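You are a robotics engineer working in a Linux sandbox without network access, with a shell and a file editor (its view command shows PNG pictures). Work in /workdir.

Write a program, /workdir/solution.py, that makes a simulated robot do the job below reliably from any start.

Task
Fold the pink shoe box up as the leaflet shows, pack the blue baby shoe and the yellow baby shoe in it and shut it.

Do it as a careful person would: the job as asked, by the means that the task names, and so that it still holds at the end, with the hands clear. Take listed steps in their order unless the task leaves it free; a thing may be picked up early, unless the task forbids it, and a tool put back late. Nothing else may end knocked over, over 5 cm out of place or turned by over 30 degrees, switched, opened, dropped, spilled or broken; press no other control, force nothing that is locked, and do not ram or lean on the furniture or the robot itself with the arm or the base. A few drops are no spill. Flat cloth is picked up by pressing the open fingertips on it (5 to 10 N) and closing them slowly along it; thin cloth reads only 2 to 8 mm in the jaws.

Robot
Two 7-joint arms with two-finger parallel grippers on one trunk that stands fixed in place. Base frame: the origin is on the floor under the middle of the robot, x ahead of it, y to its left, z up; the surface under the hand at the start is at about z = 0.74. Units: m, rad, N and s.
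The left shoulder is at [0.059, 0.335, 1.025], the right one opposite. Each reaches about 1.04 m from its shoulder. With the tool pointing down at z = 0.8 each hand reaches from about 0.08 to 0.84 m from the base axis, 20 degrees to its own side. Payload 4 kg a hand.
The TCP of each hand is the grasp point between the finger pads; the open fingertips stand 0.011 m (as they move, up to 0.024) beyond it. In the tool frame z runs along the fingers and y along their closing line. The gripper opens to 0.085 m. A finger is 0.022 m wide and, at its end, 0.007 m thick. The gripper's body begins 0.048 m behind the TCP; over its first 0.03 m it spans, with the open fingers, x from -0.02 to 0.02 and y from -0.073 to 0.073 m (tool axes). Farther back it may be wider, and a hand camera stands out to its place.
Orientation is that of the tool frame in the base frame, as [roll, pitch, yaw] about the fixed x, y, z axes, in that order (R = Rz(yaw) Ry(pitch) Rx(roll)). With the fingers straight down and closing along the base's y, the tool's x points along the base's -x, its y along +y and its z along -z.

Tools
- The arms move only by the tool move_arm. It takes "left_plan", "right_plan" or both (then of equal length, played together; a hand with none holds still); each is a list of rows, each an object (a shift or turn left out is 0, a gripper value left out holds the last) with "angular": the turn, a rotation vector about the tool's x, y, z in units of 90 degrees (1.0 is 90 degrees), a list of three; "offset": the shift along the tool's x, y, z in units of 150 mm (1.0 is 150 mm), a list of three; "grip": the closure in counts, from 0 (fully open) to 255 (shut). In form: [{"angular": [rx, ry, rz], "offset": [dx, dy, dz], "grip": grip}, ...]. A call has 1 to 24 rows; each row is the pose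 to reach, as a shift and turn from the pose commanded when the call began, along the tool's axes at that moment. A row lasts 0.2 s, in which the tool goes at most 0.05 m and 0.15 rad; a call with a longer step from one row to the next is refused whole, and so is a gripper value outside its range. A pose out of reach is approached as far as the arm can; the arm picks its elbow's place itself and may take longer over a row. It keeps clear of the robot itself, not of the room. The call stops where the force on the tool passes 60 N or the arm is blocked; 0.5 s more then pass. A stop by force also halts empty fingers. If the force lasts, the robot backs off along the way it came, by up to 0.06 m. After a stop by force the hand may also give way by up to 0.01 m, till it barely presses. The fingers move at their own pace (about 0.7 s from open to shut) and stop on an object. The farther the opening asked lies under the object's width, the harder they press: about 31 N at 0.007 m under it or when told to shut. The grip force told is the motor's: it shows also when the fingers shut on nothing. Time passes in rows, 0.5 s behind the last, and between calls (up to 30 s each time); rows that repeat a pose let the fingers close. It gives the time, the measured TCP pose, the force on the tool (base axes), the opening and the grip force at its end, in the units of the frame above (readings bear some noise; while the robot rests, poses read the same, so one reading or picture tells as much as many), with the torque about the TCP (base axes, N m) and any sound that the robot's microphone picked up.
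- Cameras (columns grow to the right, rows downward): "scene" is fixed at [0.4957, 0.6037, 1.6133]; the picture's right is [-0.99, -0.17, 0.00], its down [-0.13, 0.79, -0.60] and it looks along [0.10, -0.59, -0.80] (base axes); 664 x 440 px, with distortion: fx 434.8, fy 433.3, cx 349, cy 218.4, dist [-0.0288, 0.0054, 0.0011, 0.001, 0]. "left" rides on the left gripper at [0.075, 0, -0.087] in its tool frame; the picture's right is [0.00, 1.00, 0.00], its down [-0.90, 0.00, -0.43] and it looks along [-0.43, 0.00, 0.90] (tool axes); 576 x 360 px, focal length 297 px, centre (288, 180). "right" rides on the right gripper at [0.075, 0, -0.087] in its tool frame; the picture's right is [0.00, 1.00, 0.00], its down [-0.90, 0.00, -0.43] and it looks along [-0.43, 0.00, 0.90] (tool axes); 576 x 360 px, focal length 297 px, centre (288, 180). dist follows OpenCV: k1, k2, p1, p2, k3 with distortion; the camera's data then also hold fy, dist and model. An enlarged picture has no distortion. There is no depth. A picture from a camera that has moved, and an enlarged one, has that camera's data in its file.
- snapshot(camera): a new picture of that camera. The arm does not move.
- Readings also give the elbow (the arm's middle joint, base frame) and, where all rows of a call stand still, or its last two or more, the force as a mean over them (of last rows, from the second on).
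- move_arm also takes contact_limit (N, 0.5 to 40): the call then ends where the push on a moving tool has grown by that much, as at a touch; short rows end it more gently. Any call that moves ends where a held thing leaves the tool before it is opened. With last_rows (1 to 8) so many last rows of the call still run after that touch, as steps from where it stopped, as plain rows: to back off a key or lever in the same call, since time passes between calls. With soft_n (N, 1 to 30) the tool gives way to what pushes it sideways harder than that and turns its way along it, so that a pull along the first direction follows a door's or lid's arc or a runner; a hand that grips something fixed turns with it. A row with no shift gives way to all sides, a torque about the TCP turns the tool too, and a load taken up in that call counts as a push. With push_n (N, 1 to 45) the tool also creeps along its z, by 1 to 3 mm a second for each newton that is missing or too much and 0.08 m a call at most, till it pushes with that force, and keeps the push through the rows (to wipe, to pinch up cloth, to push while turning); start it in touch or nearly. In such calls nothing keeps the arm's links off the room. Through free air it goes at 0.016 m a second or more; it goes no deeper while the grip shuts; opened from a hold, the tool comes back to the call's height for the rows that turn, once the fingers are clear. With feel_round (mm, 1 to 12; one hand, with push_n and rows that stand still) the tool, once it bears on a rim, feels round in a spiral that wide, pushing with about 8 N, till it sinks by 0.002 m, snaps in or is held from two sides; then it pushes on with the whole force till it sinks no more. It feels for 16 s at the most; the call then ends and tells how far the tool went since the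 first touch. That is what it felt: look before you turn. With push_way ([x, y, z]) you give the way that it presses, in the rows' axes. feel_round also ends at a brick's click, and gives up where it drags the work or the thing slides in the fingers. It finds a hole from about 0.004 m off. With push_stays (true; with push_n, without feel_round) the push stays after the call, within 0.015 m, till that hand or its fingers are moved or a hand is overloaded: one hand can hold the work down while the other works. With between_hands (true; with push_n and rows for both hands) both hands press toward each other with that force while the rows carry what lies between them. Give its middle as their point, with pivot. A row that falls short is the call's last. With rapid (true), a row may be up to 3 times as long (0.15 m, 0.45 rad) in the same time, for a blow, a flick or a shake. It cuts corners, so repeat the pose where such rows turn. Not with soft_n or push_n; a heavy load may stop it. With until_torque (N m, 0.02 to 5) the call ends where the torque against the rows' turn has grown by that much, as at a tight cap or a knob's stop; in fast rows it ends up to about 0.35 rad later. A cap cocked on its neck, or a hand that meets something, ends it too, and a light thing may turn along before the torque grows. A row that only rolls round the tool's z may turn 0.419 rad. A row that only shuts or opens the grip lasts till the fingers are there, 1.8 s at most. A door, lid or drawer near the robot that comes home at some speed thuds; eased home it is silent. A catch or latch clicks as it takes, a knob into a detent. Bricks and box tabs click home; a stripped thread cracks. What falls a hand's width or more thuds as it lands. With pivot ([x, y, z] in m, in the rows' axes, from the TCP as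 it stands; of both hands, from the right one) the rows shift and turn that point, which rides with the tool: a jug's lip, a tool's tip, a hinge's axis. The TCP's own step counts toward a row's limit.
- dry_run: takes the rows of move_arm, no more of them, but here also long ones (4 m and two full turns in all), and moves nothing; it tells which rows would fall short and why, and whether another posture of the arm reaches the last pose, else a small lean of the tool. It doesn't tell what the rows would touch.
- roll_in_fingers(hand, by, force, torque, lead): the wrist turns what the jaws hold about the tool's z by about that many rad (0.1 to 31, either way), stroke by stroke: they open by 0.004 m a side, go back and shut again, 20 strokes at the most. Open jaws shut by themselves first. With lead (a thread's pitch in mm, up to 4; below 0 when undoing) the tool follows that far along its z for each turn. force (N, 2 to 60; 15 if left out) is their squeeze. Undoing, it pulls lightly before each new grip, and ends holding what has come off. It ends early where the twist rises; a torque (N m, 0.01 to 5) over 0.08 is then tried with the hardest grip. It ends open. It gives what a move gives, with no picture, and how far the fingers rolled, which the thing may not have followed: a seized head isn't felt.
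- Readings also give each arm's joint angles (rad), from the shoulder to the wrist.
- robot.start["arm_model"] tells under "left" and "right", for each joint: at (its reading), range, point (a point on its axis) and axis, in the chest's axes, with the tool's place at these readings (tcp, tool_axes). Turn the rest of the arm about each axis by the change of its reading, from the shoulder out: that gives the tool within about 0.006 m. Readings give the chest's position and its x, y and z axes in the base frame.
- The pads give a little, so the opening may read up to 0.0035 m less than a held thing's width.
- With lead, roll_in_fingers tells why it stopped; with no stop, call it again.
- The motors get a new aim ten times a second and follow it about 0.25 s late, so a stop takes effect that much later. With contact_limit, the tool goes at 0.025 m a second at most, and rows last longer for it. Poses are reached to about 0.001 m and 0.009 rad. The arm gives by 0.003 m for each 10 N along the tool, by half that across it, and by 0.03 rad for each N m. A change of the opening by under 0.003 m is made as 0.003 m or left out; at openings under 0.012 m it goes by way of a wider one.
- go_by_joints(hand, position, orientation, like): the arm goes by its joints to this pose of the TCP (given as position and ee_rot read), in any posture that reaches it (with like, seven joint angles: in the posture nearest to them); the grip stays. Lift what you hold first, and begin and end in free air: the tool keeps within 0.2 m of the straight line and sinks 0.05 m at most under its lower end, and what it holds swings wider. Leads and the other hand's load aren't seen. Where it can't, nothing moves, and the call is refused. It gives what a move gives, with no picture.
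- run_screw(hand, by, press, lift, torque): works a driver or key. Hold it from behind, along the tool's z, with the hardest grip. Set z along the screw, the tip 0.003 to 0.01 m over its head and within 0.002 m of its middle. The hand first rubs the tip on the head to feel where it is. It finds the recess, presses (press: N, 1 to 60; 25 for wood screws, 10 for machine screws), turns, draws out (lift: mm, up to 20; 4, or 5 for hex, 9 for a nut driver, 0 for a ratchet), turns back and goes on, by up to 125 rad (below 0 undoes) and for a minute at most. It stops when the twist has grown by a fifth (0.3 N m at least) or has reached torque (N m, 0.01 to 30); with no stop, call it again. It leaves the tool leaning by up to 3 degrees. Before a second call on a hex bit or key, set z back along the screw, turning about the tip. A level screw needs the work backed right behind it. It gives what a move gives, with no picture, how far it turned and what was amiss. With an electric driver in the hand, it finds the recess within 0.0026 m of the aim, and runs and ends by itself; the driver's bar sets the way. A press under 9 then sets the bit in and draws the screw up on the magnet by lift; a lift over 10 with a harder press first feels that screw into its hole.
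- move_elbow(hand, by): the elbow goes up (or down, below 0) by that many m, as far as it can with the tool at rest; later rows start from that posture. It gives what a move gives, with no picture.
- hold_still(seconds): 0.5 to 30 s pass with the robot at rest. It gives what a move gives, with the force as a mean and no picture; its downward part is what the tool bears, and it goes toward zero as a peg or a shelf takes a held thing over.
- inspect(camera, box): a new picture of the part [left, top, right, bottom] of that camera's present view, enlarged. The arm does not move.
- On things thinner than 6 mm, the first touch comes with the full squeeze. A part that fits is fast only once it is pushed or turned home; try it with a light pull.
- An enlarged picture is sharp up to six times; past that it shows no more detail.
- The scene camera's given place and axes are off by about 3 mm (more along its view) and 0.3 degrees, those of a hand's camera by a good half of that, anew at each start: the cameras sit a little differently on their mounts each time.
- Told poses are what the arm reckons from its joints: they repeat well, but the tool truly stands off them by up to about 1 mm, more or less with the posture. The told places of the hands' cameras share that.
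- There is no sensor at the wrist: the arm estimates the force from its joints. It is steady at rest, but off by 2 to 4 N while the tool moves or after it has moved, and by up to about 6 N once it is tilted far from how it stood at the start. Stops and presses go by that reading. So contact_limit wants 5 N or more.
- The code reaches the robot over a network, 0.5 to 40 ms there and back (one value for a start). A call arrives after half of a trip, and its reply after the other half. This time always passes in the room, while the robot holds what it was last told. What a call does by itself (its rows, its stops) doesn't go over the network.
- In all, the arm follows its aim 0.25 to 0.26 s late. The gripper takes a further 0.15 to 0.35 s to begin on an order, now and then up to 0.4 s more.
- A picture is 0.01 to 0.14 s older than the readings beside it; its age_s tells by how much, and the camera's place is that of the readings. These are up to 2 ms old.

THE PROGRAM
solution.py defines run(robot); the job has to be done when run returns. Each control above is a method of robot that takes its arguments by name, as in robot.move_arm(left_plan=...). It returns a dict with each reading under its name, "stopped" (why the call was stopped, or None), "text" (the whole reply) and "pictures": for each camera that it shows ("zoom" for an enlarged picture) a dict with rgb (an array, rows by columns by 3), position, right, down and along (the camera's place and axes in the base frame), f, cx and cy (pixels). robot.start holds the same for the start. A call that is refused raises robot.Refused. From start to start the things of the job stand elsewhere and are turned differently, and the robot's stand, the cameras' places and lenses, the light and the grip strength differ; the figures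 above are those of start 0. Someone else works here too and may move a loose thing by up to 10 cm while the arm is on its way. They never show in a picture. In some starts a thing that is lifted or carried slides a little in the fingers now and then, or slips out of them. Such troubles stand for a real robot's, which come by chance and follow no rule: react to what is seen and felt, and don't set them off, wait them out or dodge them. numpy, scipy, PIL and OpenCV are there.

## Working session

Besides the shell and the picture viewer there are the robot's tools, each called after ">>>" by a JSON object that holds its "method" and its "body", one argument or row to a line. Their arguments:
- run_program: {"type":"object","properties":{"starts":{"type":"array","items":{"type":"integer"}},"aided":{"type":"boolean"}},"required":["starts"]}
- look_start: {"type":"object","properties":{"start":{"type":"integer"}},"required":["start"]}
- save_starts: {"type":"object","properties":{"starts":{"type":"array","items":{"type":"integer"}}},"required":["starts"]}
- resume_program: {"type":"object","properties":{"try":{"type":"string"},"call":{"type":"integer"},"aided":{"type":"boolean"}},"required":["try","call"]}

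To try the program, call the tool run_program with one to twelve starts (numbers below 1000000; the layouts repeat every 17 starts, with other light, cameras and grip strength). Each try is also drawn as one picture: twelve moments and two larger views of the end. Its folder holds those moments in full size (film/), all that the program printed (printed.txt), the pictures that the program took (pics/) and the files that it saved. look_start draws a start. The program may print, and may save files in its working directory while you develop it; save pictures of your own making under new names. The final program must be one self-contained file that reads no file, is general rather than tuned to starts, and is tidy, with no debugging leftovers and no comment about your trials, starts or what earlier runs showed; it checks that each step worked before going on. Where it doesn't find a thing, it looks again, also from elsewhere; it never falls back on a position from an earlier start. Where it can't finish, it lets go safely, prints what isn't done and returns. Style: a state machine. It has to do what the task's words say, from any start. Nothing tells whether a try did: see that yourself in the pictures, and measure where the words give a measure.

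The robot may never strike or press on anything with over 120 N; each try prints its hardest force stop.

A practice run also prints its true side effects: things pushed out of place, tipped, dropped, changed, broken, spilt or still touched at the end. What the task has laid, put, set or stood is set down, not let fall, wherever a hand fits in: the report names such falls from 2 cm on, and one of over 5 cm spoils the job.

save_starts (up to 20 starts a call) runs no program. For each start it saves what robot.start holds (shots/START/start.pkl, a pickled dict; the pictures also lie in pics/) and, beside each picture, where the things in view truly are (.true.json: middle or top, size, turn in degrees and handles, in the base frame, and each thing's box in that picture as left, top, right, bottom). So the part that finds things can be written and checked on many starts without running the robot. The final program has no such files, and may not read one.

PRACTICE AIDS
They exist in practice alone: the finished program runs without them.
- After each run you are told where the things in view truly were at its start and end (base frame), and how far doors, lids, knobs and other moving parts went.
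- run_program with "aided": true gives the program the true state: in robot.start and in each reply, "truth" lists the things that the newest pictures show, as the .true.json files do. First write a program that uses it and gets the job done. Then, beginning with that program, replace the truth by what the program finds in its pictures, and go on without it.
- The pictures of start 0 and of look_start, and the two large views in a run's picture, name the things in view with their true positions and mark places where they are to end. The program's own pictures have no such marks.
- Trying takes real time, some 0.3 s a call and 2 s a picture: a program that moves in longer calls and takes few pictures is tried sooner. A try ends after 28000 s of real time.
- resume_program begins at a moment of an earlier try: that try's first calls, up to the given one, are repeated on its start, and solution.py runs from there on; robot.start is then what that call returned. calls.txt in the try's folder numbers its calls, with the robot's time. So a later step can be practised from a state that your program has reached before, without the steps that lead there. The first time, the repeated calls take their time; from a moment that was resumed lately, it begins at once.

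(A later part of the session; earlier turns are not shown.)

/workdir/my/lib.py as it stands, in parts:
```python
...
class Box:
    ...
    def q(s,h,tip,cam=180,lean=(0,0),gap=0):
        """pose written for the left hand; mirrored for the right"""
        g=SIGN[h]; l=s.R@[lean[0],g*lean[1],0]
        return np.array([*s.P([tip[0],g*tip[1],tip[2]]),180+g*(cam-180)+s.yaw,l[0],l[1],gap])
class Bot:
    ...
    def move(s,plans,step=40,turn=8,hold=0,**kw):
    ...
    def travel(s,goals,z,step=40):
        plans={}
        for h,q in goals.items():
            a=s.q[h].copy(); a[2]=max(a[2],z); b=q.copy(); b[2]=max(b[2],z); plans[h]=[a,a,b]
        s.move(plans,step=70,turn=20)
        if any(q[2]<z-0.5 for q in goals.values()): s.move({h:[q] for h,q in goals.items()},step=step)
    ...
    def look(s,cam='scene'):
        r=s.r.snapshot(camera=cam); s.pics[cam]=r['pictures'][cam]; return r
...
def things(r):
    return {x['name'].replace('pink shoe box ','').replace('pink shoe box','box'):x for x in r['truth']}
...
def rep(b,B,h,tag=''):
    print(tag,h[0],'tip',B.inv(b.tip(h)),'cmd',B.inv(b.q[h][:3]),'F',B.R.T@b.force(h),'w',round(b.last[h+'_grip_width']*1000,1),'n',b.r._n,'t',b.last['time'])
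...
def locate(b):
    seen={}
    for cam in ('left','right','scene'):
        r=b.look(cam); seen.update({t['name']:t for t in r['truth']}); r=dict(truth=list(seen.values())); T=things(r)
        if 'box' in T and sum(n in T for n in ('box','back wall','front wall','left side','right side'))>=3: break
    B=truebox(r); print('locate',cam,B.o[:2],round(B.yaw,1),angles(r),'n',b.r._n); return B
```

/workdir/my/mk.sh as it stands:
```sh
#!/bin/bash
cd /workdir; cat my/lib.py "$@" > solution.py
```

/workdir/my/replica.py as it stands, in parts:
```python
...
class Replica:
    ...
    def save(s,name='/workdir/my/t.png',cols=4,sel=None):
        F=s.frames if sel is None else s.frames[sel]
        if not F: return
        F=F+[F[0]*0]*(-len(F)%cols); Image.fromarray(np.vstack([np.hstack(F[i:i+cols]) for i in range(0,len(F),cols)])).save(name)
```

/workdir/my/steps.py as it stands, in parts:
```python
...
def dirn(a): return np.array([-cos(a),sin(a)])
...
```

View /workdir/runs/033_start0/film.png

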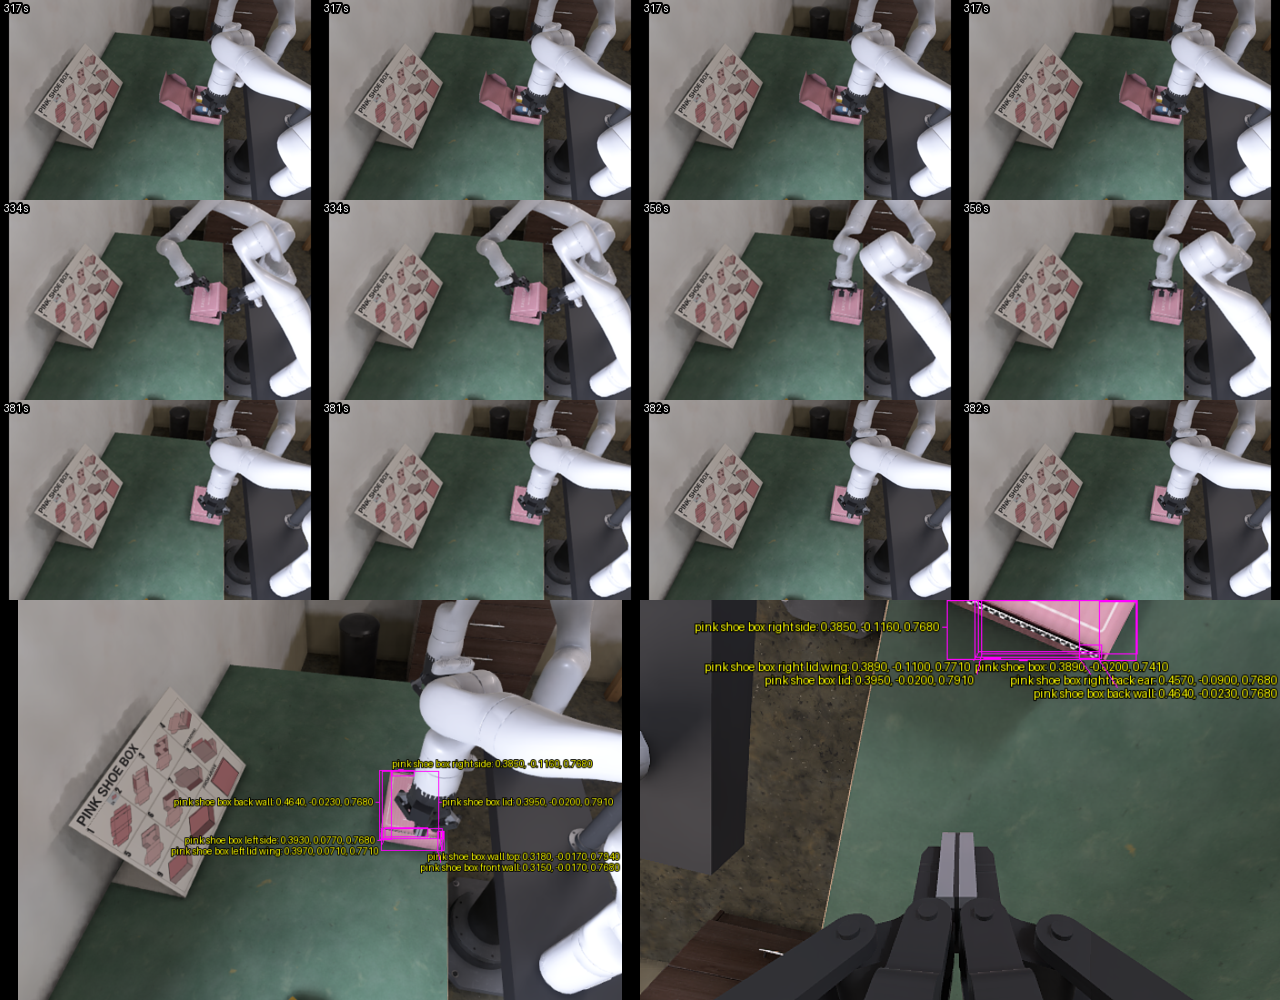

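```bash
cd /workdir && for r in 026_start0 026_start15; do echo == $r; grep -nE "^(hook|up|down|pinch|press|   TEXT|locate)" runs/$r/printed.txt | cut -c1-230 | tail -26; done; cat runs/026_start15/calls.txt | sed -n 48,85p | cut -c1-100
```

```text
== 026_start0
4:locate left [388.6 -20.4] 0.3  | box [0.389, -0.02, 0.742] -90.0 tilt 0 n 5
8:locate left [389.  -19.4] -0.5 Lback_ear=-12 Lfront_ear=-12 Lside=85 Rback_ear=-12 Rfront_ear=-12 Rside=85 | box [0.389, -0.019, 0.741] -91.0 tilt 0 n 25
11:locate left [390.  -19.4] -0.5 Lback_ear=-12 Lfront_ear=-12 Lside=85 Rback_ear=84 Rfront_ear=83 Rside=83 | box [0.39, -0.019, 0.742] -91.0 tilt 0 n 38
14:locate left [391.  -19.2] -0.6 Lfront_ear=83 Lside=83 Rfront_ear=83 Rside=83 | box [0.391, -0.019, 0.742] -91.0 tilt 0 n 51
15:hook l tip [-132.2   31.1   68.8] cmd [-130.5   32.    68.5] F [-5.3 -0.6  0.3] w 0.0 n 59 t 147.4
16:hook n 60 front_wall=19 inner_wall=20 wall_top=54 | box [0.394, -0.017, 0.741] -92.0 tilt 0
17:up l tip [-46.   31.   58.4] cmd [-47.9  32.   55.5] F [-1.1 -0.3  5.9] w 0.0 n 62 t 152.2
18:up n 63 front_wall=74 inner_wall=19 wall_top=84 | box [0.394, -0.017, 0.741] -92.0 tilt 0
19:down l tip [-63.2  31.3  48.2] cmd [-70.5  32.   39. ] F [ 6.9  1.8 14.4] w 52.9 n 66 t 159.1
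20:   TEXT 67 ['stopped in row 5 (left hand): the held thing left the tool; the commanded pose is now the measured one']
21:down l tip [-63.4  31.   26.5] cmd [-64.   32.   26.4] F [ 4.3 -2.8 -0.5] w 27.7 n 68 t 162.6
22:down l tip [-66.7  31.3  22. ] cmd [-67.9  32.   21.1] F [ 5.7 -2.9  1.9] w 16.0 n 69 t 163.5
23:pinch l tip [-68.7  31.6  21.7] cmd [-69.  32.  19.] F [ 3.6 -1.9  6.1] w 9.5 n 70 t 165.0
24:pinch n 71 front_wall=90 inner_wall=110 wall_top=70 | box [0.393, -0.017, 0.741] -91.0 tilt 0
25:   TEXT 74 ['heard: click, click']
26:press r tip [-67.3 -62.   60.4] cmd [-69. -62.  52.] F [ 0.3 -2.2 28.5] w 0.0 n 74 t 171.7
27:press n 75 front_wall=90 inner_wall=89 wall_top=90 | box [0.391, -0.018, 0.741] -91.0 tilt 0
28:press r tip [-66.8 -61.8  59.2] cmd [-69. -62.  44.] F [ 1.1 -4.9 50.1] w 0.0 n 76 t 172.9
29:press n 77 front_wall=90 inner_wall=85 wall_top=94 | box [0.391, -0.018, 0.742] -91.0 tilt 0
30:pinch l tip [-70.5  35.4  21. ] cmd [-70.  35.  21.] F [ 1.8 -1.9  1.6] w 9.5 n 78 t 174.8
31:pinch n 79 front_wall=90 inner_wall=86 wall_top=95 | box [0.391, -0.017, 0.742] -91.0 tilt 0
32:locate left [389.  -20.2] -0.7 front_wall=90 inner_wall=85 | box [0.389, -0.02, 0.742] -91.0 tilt 0 n 82
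34:locate left [390.  -18.8] -1.3 front_wall=90 inner_wall=85 Llid_wing=95 | box [0.39, -0.019, 0.742] -91.0 tilt 0 n 93
36:locate left [390.8 -20.2] -0.8 front_wall=90 inner_wall=85 Llid_wing=95 Rlid_wing=96 | box [0.391, -0.02, 0.742] -91.0 tilt 0 n 104
== 026_start15
4:locate left [387.   15.2] 0.0  | box [0.387, 0.015, 0.742] -90.0 tilt 0 n 5
8:locate left [388.   15.8] -0.7 Lback_ear=-12 Lfront_ear=-12 Lside=85 Rback_ear=-12 Rfront_ear=-12 Rside=85 | box [0.388, 0.016, 0.741] -90.0 tilt 0 n 25
11:locate left [388.4  15.6] -0.3 Lback_ear=-12 Lfront_ear=-12 Lside=85 Rback_ear=84 Rfront_ear=84 Rside=84 | box [0.388, 0.016, 0.742] -90.0 tilt 0 n 38
14:locate left [389.5  16.4] -0.4 Lfront_ear=83 Lside=84 Rfront_ear=84 Rside=84 | box [0.389, 0.016, 0.742] -90.0 tilt 0 n 51
15:hook l tip [-132.6   31.8   68.4] cmd [-130.5   32.    68.5] F [-3.9 -1.  -1.5] w 0.0 n 59 t 145.3
16:hook n 60 front_wall=19 inner_wall=27 wall_top=49 | box [0.392, 0.018, 0.741] -91.0 tilt 0
17:up l tip [-46.2  30.8  57.4] cmd [-47.9  32.   55.5] F [-2.2 -0.6  3.4] w 0.0 n 62 t 150.1
18:up n 63 front_wall=74 inner_wall=26 wall_top=79 | box [0.392, 0.018, 0.741] -91.0 tilt 0
19:down l tip [-64.3  31.2  47.7] cmd [-70.5  32.   39. ] F [ 8.4  2.3 13.1] w 52.4 n 66 t 157.1
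20:   TEXT 67 ['stopped in row 5 (left hand): the held thing left the tool; the commanded pose is now the measured one']
21:down l tip [-63.8  31.2  26.3] cmd [-64.   32.   26.4] F [ 2.1 -1.9  0.2] w 26.4 n 68 t 160.5
22:down l tip [-67.7  31.5  21.4] cmd [-67.9  32.   21.1] F [ 3.2 -0.9 -0.3] w 16.4 n 69 t 161.9
23:pinch l tip [-69.8  31.6  20.2] cmd [-69.  32.  19.] F [1.6 0.8 1.6] w 9.2 n 70 t 163.5
24:pinch n 71 front_wall=90 inner_wall=111 wall_top=69 | box [0.39, 0.019, 0.741] -91.0 tilt 0
25:press r tip [-67.9 -60.8  62. ] cmd [-69. -62.  52.] F [-2.  -5.1 29.1] w 0.0 n 74 t 170.6
26:press n 75 front_wall=90 inner_wall=108 wall_top=70 | box [0.389, 0.023, 0.741] -90.0 tilt 0
27:press r tip [-67.5 -60.6  61.7] cmd [-69. -62.  44.] F [-4.2 -7.7 46.3] w 0.0 n 76 t 171.9
28:press n 77 front_wall=90 inner_wall=109 wall_top=69 | box [0.389, 0.023, 0.741] -90.0 tilt 0
29:pinch l tip [-70.8  34.9  21. ] cmd [-70.  35.  21.] F [ 3.2 -0.6  1. ] w 10.4 n 78 t 173.8
30:pinch n 79 front_wall=90 inner_wall=109 wall_top=69 | box [0.389, 0.023, 0.741] -90.0 tilt 0
31:locate left [387.9  21.3] 0.7 inner_wall=104 wall_top=74 | box [0.388, 0.021, 0.742] -89.0 tilt 0 n 82
33:locate left [388.9  22.7] 0.1 inner_wall=104 Llid_wing=96 wall_top=74 | box [0.389, 0.023, 0.742] -90.0 tilt 0 n 93
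35:locate left [390.3  21.2] 0.8 inner_wall=105 Llid_wing=96 Rlid_wing=96 wall_top=74 | box [0.39, 0.021, 0.742] -89.0 tilt 0 n 104
48 124.2 s move_arm
49 126.8 s move_arm
50 126.8 s snapshot
51 128.6 s move_arm
52 129.9 s move_arm
53 132.6 s move_arm
54 134.7 s move_arm
55 137.4 s move_arm
56 139.2 s move_arm
57 142.9 s move_arm
58 145.3 s move_arm
59 145.3 s snapshot
60 147.8 s move_arm
61 150.1 s move_arm
62 150.2 s snapshot
63 153.4 s move_arm
64 155.6 s move_arm
65 157.1 s move_arm
66 159.2 s move_arm
67 160.5 s move_arm
68 161.9 s move_arm
69 163.5 s move_arm
70 163.5 s snapshot
71 165.9 s move_arm
72 169.1 s move_arm
73 170.6 s move_arm
74 170.7 s snapshot
75 171.9 s move_arm
76 171.9 s snapshot
77 173.8 s move_arm
78 173.8 s snapshot
79 177.4 s move_arm
80 181.2 s move_arm
81 181.3 s snapshot
82 183.6 s move_arm
83 185.5 s move_arm
84 186.7 s move_arm
85 188.4 s move_arm
```

```bash
cd /workdir && cat >> my/steps.py <<'EOF'
def tab(b,cam,tag):
    T=things(b.look(cam))
    if not all(n in T for n in ('front wall','wall top','inner wall')): T.update(things(b.look(OTHER[cam])))
    a=[T.get(n,{'now':90})['now'] for n in ('front wall','wall top','inner wall')]; c=np.cumsum(a)
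    p=np.array([-74.1,1.5])+53.1*dirn(c[0])+7*dirn(c[1])+53.4*dirn(c[2])
    print(tag,'n',b.r._n,a,'tab',p,T.get('box',{}).get('centre'))
EOF
cat > my/e9.py <<'EOF'
def run(robot):
    b=Bot(robot); B=locate(b); h='left'; o='right'; v=32
    def pinch(gap,w=21): return B.q(h,(-70.6,v+3,w),270,(0,20),gap)
    b.travel({h:pinch(30,70),o:B.q(o,(-69,110,100),450,(0,28))},860); tab(b,h,'start')
    b.move({h:[pinch(30)],o:[B.q(o,(-69,62,72),450,(0,28))]},step=20)
    b.move({h:[pinch(0)]},hold=3); rep(b,B,h,'pinch'); tab(b,h,'pinch')
    b.move({h:[pinch(20)]},hold=3); rep(b,B,h,'open'); tab(b,h,'open')
    b.move({o:[B.q(o,(-69,62,55),450,(0,28))]},step=5,hold=1); rep(b,B,o,'press'); tab(b,h,'press')
    b.move({h:[pinch(0)]},hold=3); rep(b,B,h,'pinch'); tab(b,h,'pinch')
    b.move({o:[B.q(o,(-69,62,51),450,(0,28))]},step=5,hold=1); rep(b,B,o,'press'); tab(b,h,'press')
    b.move({h:[pinch(20)]},hold=3); rep(b,B,h,'open'); tab(b,h,'open')
    b.move({h:[pinch(0)]},hold=3); rep(b,B,h,'pinch'); tab(b,h,'pinch')
EOF
my/mk.sh my/steps.py my/e9.py
```

```text
(no output)
```

>>> {"method": "resume_program", "body": {
  "try": "026_start15",
  "call": 103,
  "aided": true
}}

```text
start 15: the program ran to its end; ended at 254 s after 20 calls; force stops 0; side effects: shoe box front is still touched; shoe box roll is still touched; shoe box inner is still touched; picture: runs/034_start15/film.png
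truly, at the start (base frame, m): pink shoe box middle [0.441, 0.015, 0.741], turned -98.0 degrees; blue baby shoe middle [0.403, 0.27, 0.755], turned -162.0 degrees; pink shoe box inside top [0.442, 0.015, 0.743], turned -98.0 degrees; yellow baby shoe middle [0.401, -0.229, 0.755], turned 150.0 degrees; pink shoe box left back ear middle [0.557, 0.123, 0.741], turned to 0.0 degrees (shut 90.0, open 0.0); pink shoe box left side middle [0.458, 0.137, 0.741], turned to 0.0 degrees (shut 90.0, open 0.0); pink shoe box right back ear middle [0.522, -0.121, 0.741], turned to 0.0 degrees (shut 90.0, open 0.0); pink shoe box right side middle [0.423, -0.107, 0.741], turned to 0.0 degrees (shut 90.0, open 0.0); pink shoe box left lid wing middle [0.654, 0.098, 0.741], turned to 0.0 degrees (shut 90.0, open 0.0); pink shoe box left front ear middle [0.359, 0.151, 0.741], turned to -0.0 degrees (shut 90.0, open 0.0); pink shoe box right lid wing middle [0.622, -0.124, 0.741], turned to 0.0 degrees (shut 90.0, open 0.0); duster middle [0.564, 0.555, 0.759], its own corners [[0.633, 0.6, 0.741], [0.612, 0.526, 0.758], [0.474, 0.504, 0.741], [0.477, 0.587, 0.751]], 24% lying open; pink shoe box right front ear middle [0.324, -0.092, 0.741], turned to -0.0 degrees (shut 90.0, open 0.0); pink shoe box back wall middle [0.54, 0.001, 0.741], turned to -0.0 degrees (shut 90.0, open 0.0); pink shoe box lid middle [0.635, -0.013, 0.741], turned to 0.0 degrees (shut 90.0, open 0.0); pink shoe box front wall middle [0.341, 0.03, 0.741], turned to -0.0 degrees (shut 90.0, open 0.0)
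truly, at the end (base frame, m): pink shoe box middle [0.39, 0.022, 0.742], turned -89.0 degrees; blue baby shoe middle [0.403, 0.27, 0.755], turned -162.0 degrees; pink shoe box inside top [0.392, 0.022, 0.743], turned -89.0 degrees; yellow baby shoe middle [0.401, -0.229, 0.755], turned 150.0 degrees; pink shoe box wall top middle [0.319, 0.021, 0.795], turned to 83.8 degrees (shut 90.0, open 0.0); pink shoe box inner wall middle [0.322, 0.021, 0.769], turned to 96.7 degrees (shut 90.0, open 0.0); pink shoe box front wall middle [0.316, 0.021, 0.768], turned to 90.1 degrees (shut 90.0, open 0.0); pink shoe box right front ear middle [0.32, -0.047, 0.768], turned to 89.7 degrees (shut 90.0, open 0.0); pink shoe box right side middle [0.392, -0.075, 0.768], turned to 89.0 degrees (shut 90.0, open 0.0); pink shoe box left side middle [0.388, 0.119, 0.768], turned to 89.0 degrees (shut 90.0, open 0.0); pink shoe box left back ear middle [0.463, 0.091, 0.769], turned to 83.6 degrees (shut 90.0, open 0.0); pink shoe box right back ear middle [0.465, -0.044, 0.769], turned to 83.6 degrees (shut 90.0, open 0.0); pink shoe box back wall middle [0.491, 0.024, 0.742], turned to -0.3 degrees (shut 90.0, open 0.0); pink shoe box lid middle [0.586, 0.026, 0.742], turned to 0.0 degrees (shut 90.0, open 0.0); pink shoe box right lid wing middle [0.591, -0.064, 0.762], turned to 95.7 degrees (shut 90.0, open 0.0); pink shoe box left lid wing middle [0.588, 0.116, 0.762], turned to 95.6 degrees (shut 90.0, open 0.0)
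truly, parts that move: pink shoe box left back ear turns from 90 (shut) to 0 (open) degrees: 0 at the start, -27.9 to 146.3 on the way, 83.6 at the end; pink shoe box left side turns from 90 (shut) to 0 (open) degrees: 0 at the start, 0 to 146.6 on the way, 89 at the end; pink shoe box right back ear turns from 90 (shut) to 0 (open) degrees: 0 at the start, -27.9 to 146.4 on the way, 83.6 at the end; pink shoe box right side turns from 90 (shut) to 0 (open) degrees: 0 at the start, 0 to 146.9 on the way, 89 at the end; pink shoe box left lid wing turns from 90 (shut) to 0 (open) degrees: 0 at the start, 0 to 163.6 on the way, 95.6 at the end; pink shoe box left front ear turns from 90 (shut) to 0 (open) degrees: -0 at the start, -27.9 to 145.1 on the way, 89.6 at the end; pink shoe box right lid wing turns from 90 (shut) to 0 (open) degrees: 0 at the start, 0 to 163.6 on the way, 95.7 at the end; pink shoe box right front ear turns from 90 (shut) to 0 (open) degrees: -0 at the start, -27.9 to 146.3 on the way, 89.7 at the end
locate left [390.3  21.2] 0.8 front_wall=90 inner_wall=105 Llid_wing=96 Lside=88 Rlid_wing=96 Rside=88 wall_top=74 | box [0.39, 0.021, 0.742] -89.0 tilt 0 n 3
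start n 6 [89.7, 74.4, 104.6] tab [-66.4   3.1] [0.39, 0.021, 0.742]
pinch l tip [-70.9  35.2  20.9] cmd [-70.6  35.   21. ] F [ 0.2 -1.1 -1.1] w 9.2 n 8 t 243.6
pinch n 9 [90.0, 74.2, 106.1] tab [-67.6   3.1] [0.39, 0.021, 0.742]
open l tip [-71.   35.4  20.9] cmd [-70.6  35.   21. ] F [ 0.6 -0.1 -1. ] w 20.0 n 10 t 245.3
open n 11 [89.7, 73.2, 105.7] tab [-66.4   3.3] [0.39, 0.021, 0.742]
   TEXT 12 ['heard: click, click']
press r tip [-68.3 -62.5  60.7] cmd [-69. -62.  55.] F [ 0.9 -3.2 16. ] w 0.0 n 12 t 246.9
press n 13 [90.4, 79.9, 99.2] tab [-66.4   2.4] [0.39, 0.022, 0.741]
pinch l tip [-71.2  36.3  20.8] cmd [-70.6  35.   21. ] F [ 0.7 -0.5 -1.5] w 9.6 n 14 t 248.9
pinch n 15 [90.2, 80.7, 99.8] tab [-67.7   2.3] [0.39, 0.022, 0.742]
press r tip [-68.4 -62.5  60.5] cmd [-69. -62.  51.] F [-0.7 -5.6 26. ] w 0.0 n 16 t 249.9
press n 17 [90.2, 80.7, 99.7] tab [-67.6   2.3] [0.39, 0.022, 0.742]
open l tip [-70.9  35.9  21.4] cmd [-70.6  35.   21. ] F [ 0.2 -1.3 -3.1] w 20.0 n 18 t 251.7
open n 19 [90.5, 81.6, 97.5] tab [-66.3   2.2] [0.39, 0.022, 0.741]
pinch l tip [-71.3  36.   21.1] cmd [-70.6  35.   21. ] F [ 0.1 -2.4 -3. ] w 9.6 n 20 t 253.5
pinch n 21 [90.1, 83.8, 96.7] tab [-67.6   1.9] [0.39, 0.022, 0.742]
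```

```bash
cd /workdir; ls shots/0 shots/0/pics; python3 - <<'EOF'
import json,glob,pickle,numpy as np
for s in range(17):
    T={}
    for f in glob.glob(f'shots/{s}/**/*.true.json',recursive=True):
        d=json.load(open(f)); d=d if isinstance(d,list) else d.get('things',d)
        for t in d: T[t['name']]=t
    st=pickle.load(open(f'shots/{s}/start.pkl','rb'))
    def c(n): 
        return (np.round(np.array(T[n]['centre'])*1000).astype(int).tolist(),round(T[n].get('yaw',0))) if n in T else None
    b=c('pink shoe box')
    print(s,'box',b[0],b[1]+90,'blue',c('blue baby shoe'),'yel',c('yellow baby shoe'),'dus',c('duster'),[n for n in T if 'shoe' not in n and n!='duster'],'L',np.round(st['left_position'],2),'R',np.round(st['right_position'],2))
EOF
nproc
```

```text
shots/0:
pics
start.pkl

shots/0/pics:
000_left.json
000_left.png
000_left.true.json
000_right.json
000_right.png
000_right.true.json
000_scene.json
000_scene.png
000_scene.true.json
0 box [545, -54, 741] 39 blue ([525, 328, 755], 90) yel ([461, -306, 755], 69) dus None [] L [0.51 0.17 0.98] R [ 0.49 -0.23  1.04]
1 box [518, 39, 741] -24 blue ([496, 306, 755], 29) yel ([509, -271, 755], 53) dus None [] L [0.43 0.17 1.07] R [ 0.52 -0.16  0.99]
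2 box [393, -50, 741] 8 blue ([386, 227, 755], 92) yel ([396, -303, 755], 90) dus ([514, 455, 759], 0) [] L [0.51 0.18 0.98] R [ 0.49 -0.24  1.06]
3 box [530, -22, 741] -35 blue ([479, 315, 755], -103) yel ([479, -325, 755], 159) dus None [] L [0.49 0.24 1.07] R [ 0.48 -0.26  1.03]
4 box [392, 0, 741] -12 blue ([350, 251, 755], -110) yel ([431, -234, 755], 122) dus None [] L [0.52 0.17 1.03] R [ 0.49 -0.24  1.05]
5 box [457, 133, 741] -7 blue ([501, 353, 755], -149) yel ([499, -262, 755], -58) dus ([614, 555, 759], 0) [] L [0.49 0.34 1.03] R [ 0.37 -0.04  1.07]
6 box [378, -61, 741] -17 blue ([371, 266, 755], -139) yel ([407, -352, 755], -42) dus None [] L [0.45 0.08 1.04] R [ 0.46 -0.28  1.06]
7 box [392, 76, 741] -17 blue ([411, 320, 755], -156) yel ([484, -183, 755], -146) dus None [] L [0.47 0.27 1.03] R [ 0.44 -0.12  1.06]
8 box [397, -30, 741] -19 blue ([396, 256, 755], 73) yel ([401, -305, 755], 74) dus None ['leaflet'] L [0.52 0.16 1.03] R [ 0.48 -0.26  1.05]
9 box [533, -41, 741] -36 blue ([440, 238, 755], 173) yel ([404, -268, 755], -59) dus ([564, 505, 759], 0) [] L [0.5  0.21 1.  ] R [ 0.46 -0.28  1.04]
10 box [374, -26, 741] 32 blue ([356, 257, 755], -124) yel ([362, -313, 755], -143) dus None [] L [0.44 0.15 1.07] R [ 0.47 -0.28  1.01]
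11 box [499, -11, 741] -27 blue ([519, 291, 755], 117) yel ([493, -294, 755], -120) dus None [] L [0.5  0.21 1.06] R [ 0.51 -0.19  0.99]
12 box [545, 53, 741] -4 blue ([452, 314, 755], -102) yel ([454, -322, 755], -84) dus None [] L [0.5  0.22 1.06] R [ 0.51 -0.19  0.99]
13 box [525, -114, 741] 30 blue ([492, 157, 755], -1) yel ([475, -378, 755], 35) dus None [] L [0.37 0.03 1.04] R [ 0.48 -0.41  1.02]
14 box [410, 33, 741] 27 blue ([384, 413, 755], -122) yel ([402, -229, 755], 110) dus None [] L [0.46 0.29 1.02] R [ 0.52 -0.17  1.02]
15 box [441, 15, 741] -8 blue ([403, 270, 755], -162) yel ([401, -229, 755], 150) dus ([564, 555, 759], 0) [] L [0.54 0.28 0.98] R [ 0.49 -0.23  1.02]
16 box [472, -105, 741] -9 blue ([488, 204, 755], -56) yel ([434, -357, 755], 86) dus None [] L [0.54 0.07 1.05] R [ 0.43 -0.33  1.07]
2
```

```bash
cd /workdir && python3 - <<'EOF'
from PIL import Image
import numpy as np
ims=[Image.open(f'shots/{s}/pics/000_{"left" if s%2 else "right"}.png').convert('RGB').resize((384,240)) for s in range(16)]
W=Image.new('RGB',(384*4,240*4))
for i,im in enumerate(ims): W.paste(im,(384*(i%4),240*(i//4)))
W.save('my/t.png')
EOF
ls runs/026_start0 runs/026_start0/pics | head -70
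```

```text
runs/026_start0:
060_hook.png
063_up.png
071_pinch.png
075_press.png
077_press.png
079_pinch.png
calls.txt
film
film.png
log.txt
pics
printed.txt
solution.py

runs/026_start0/pics:
000_left.json
000_left.png
000_right.json
000_right.png
000_scene.json
000_scene.png
005_left.json
005_left.png
033_left.json
033_left.png
051_left.json
051_left.png
069_left.json
069_left.png
080_right.json
080_right.png
083_right.json
083_right.png
093_right.json
093_right.png
097_left.json
097_left.png
099_left.json
099_left.png
102_left.json
102_left.png
105_left.json
105_left.png
119_left.json
119_left.png
132_left.json
132_left.png
```

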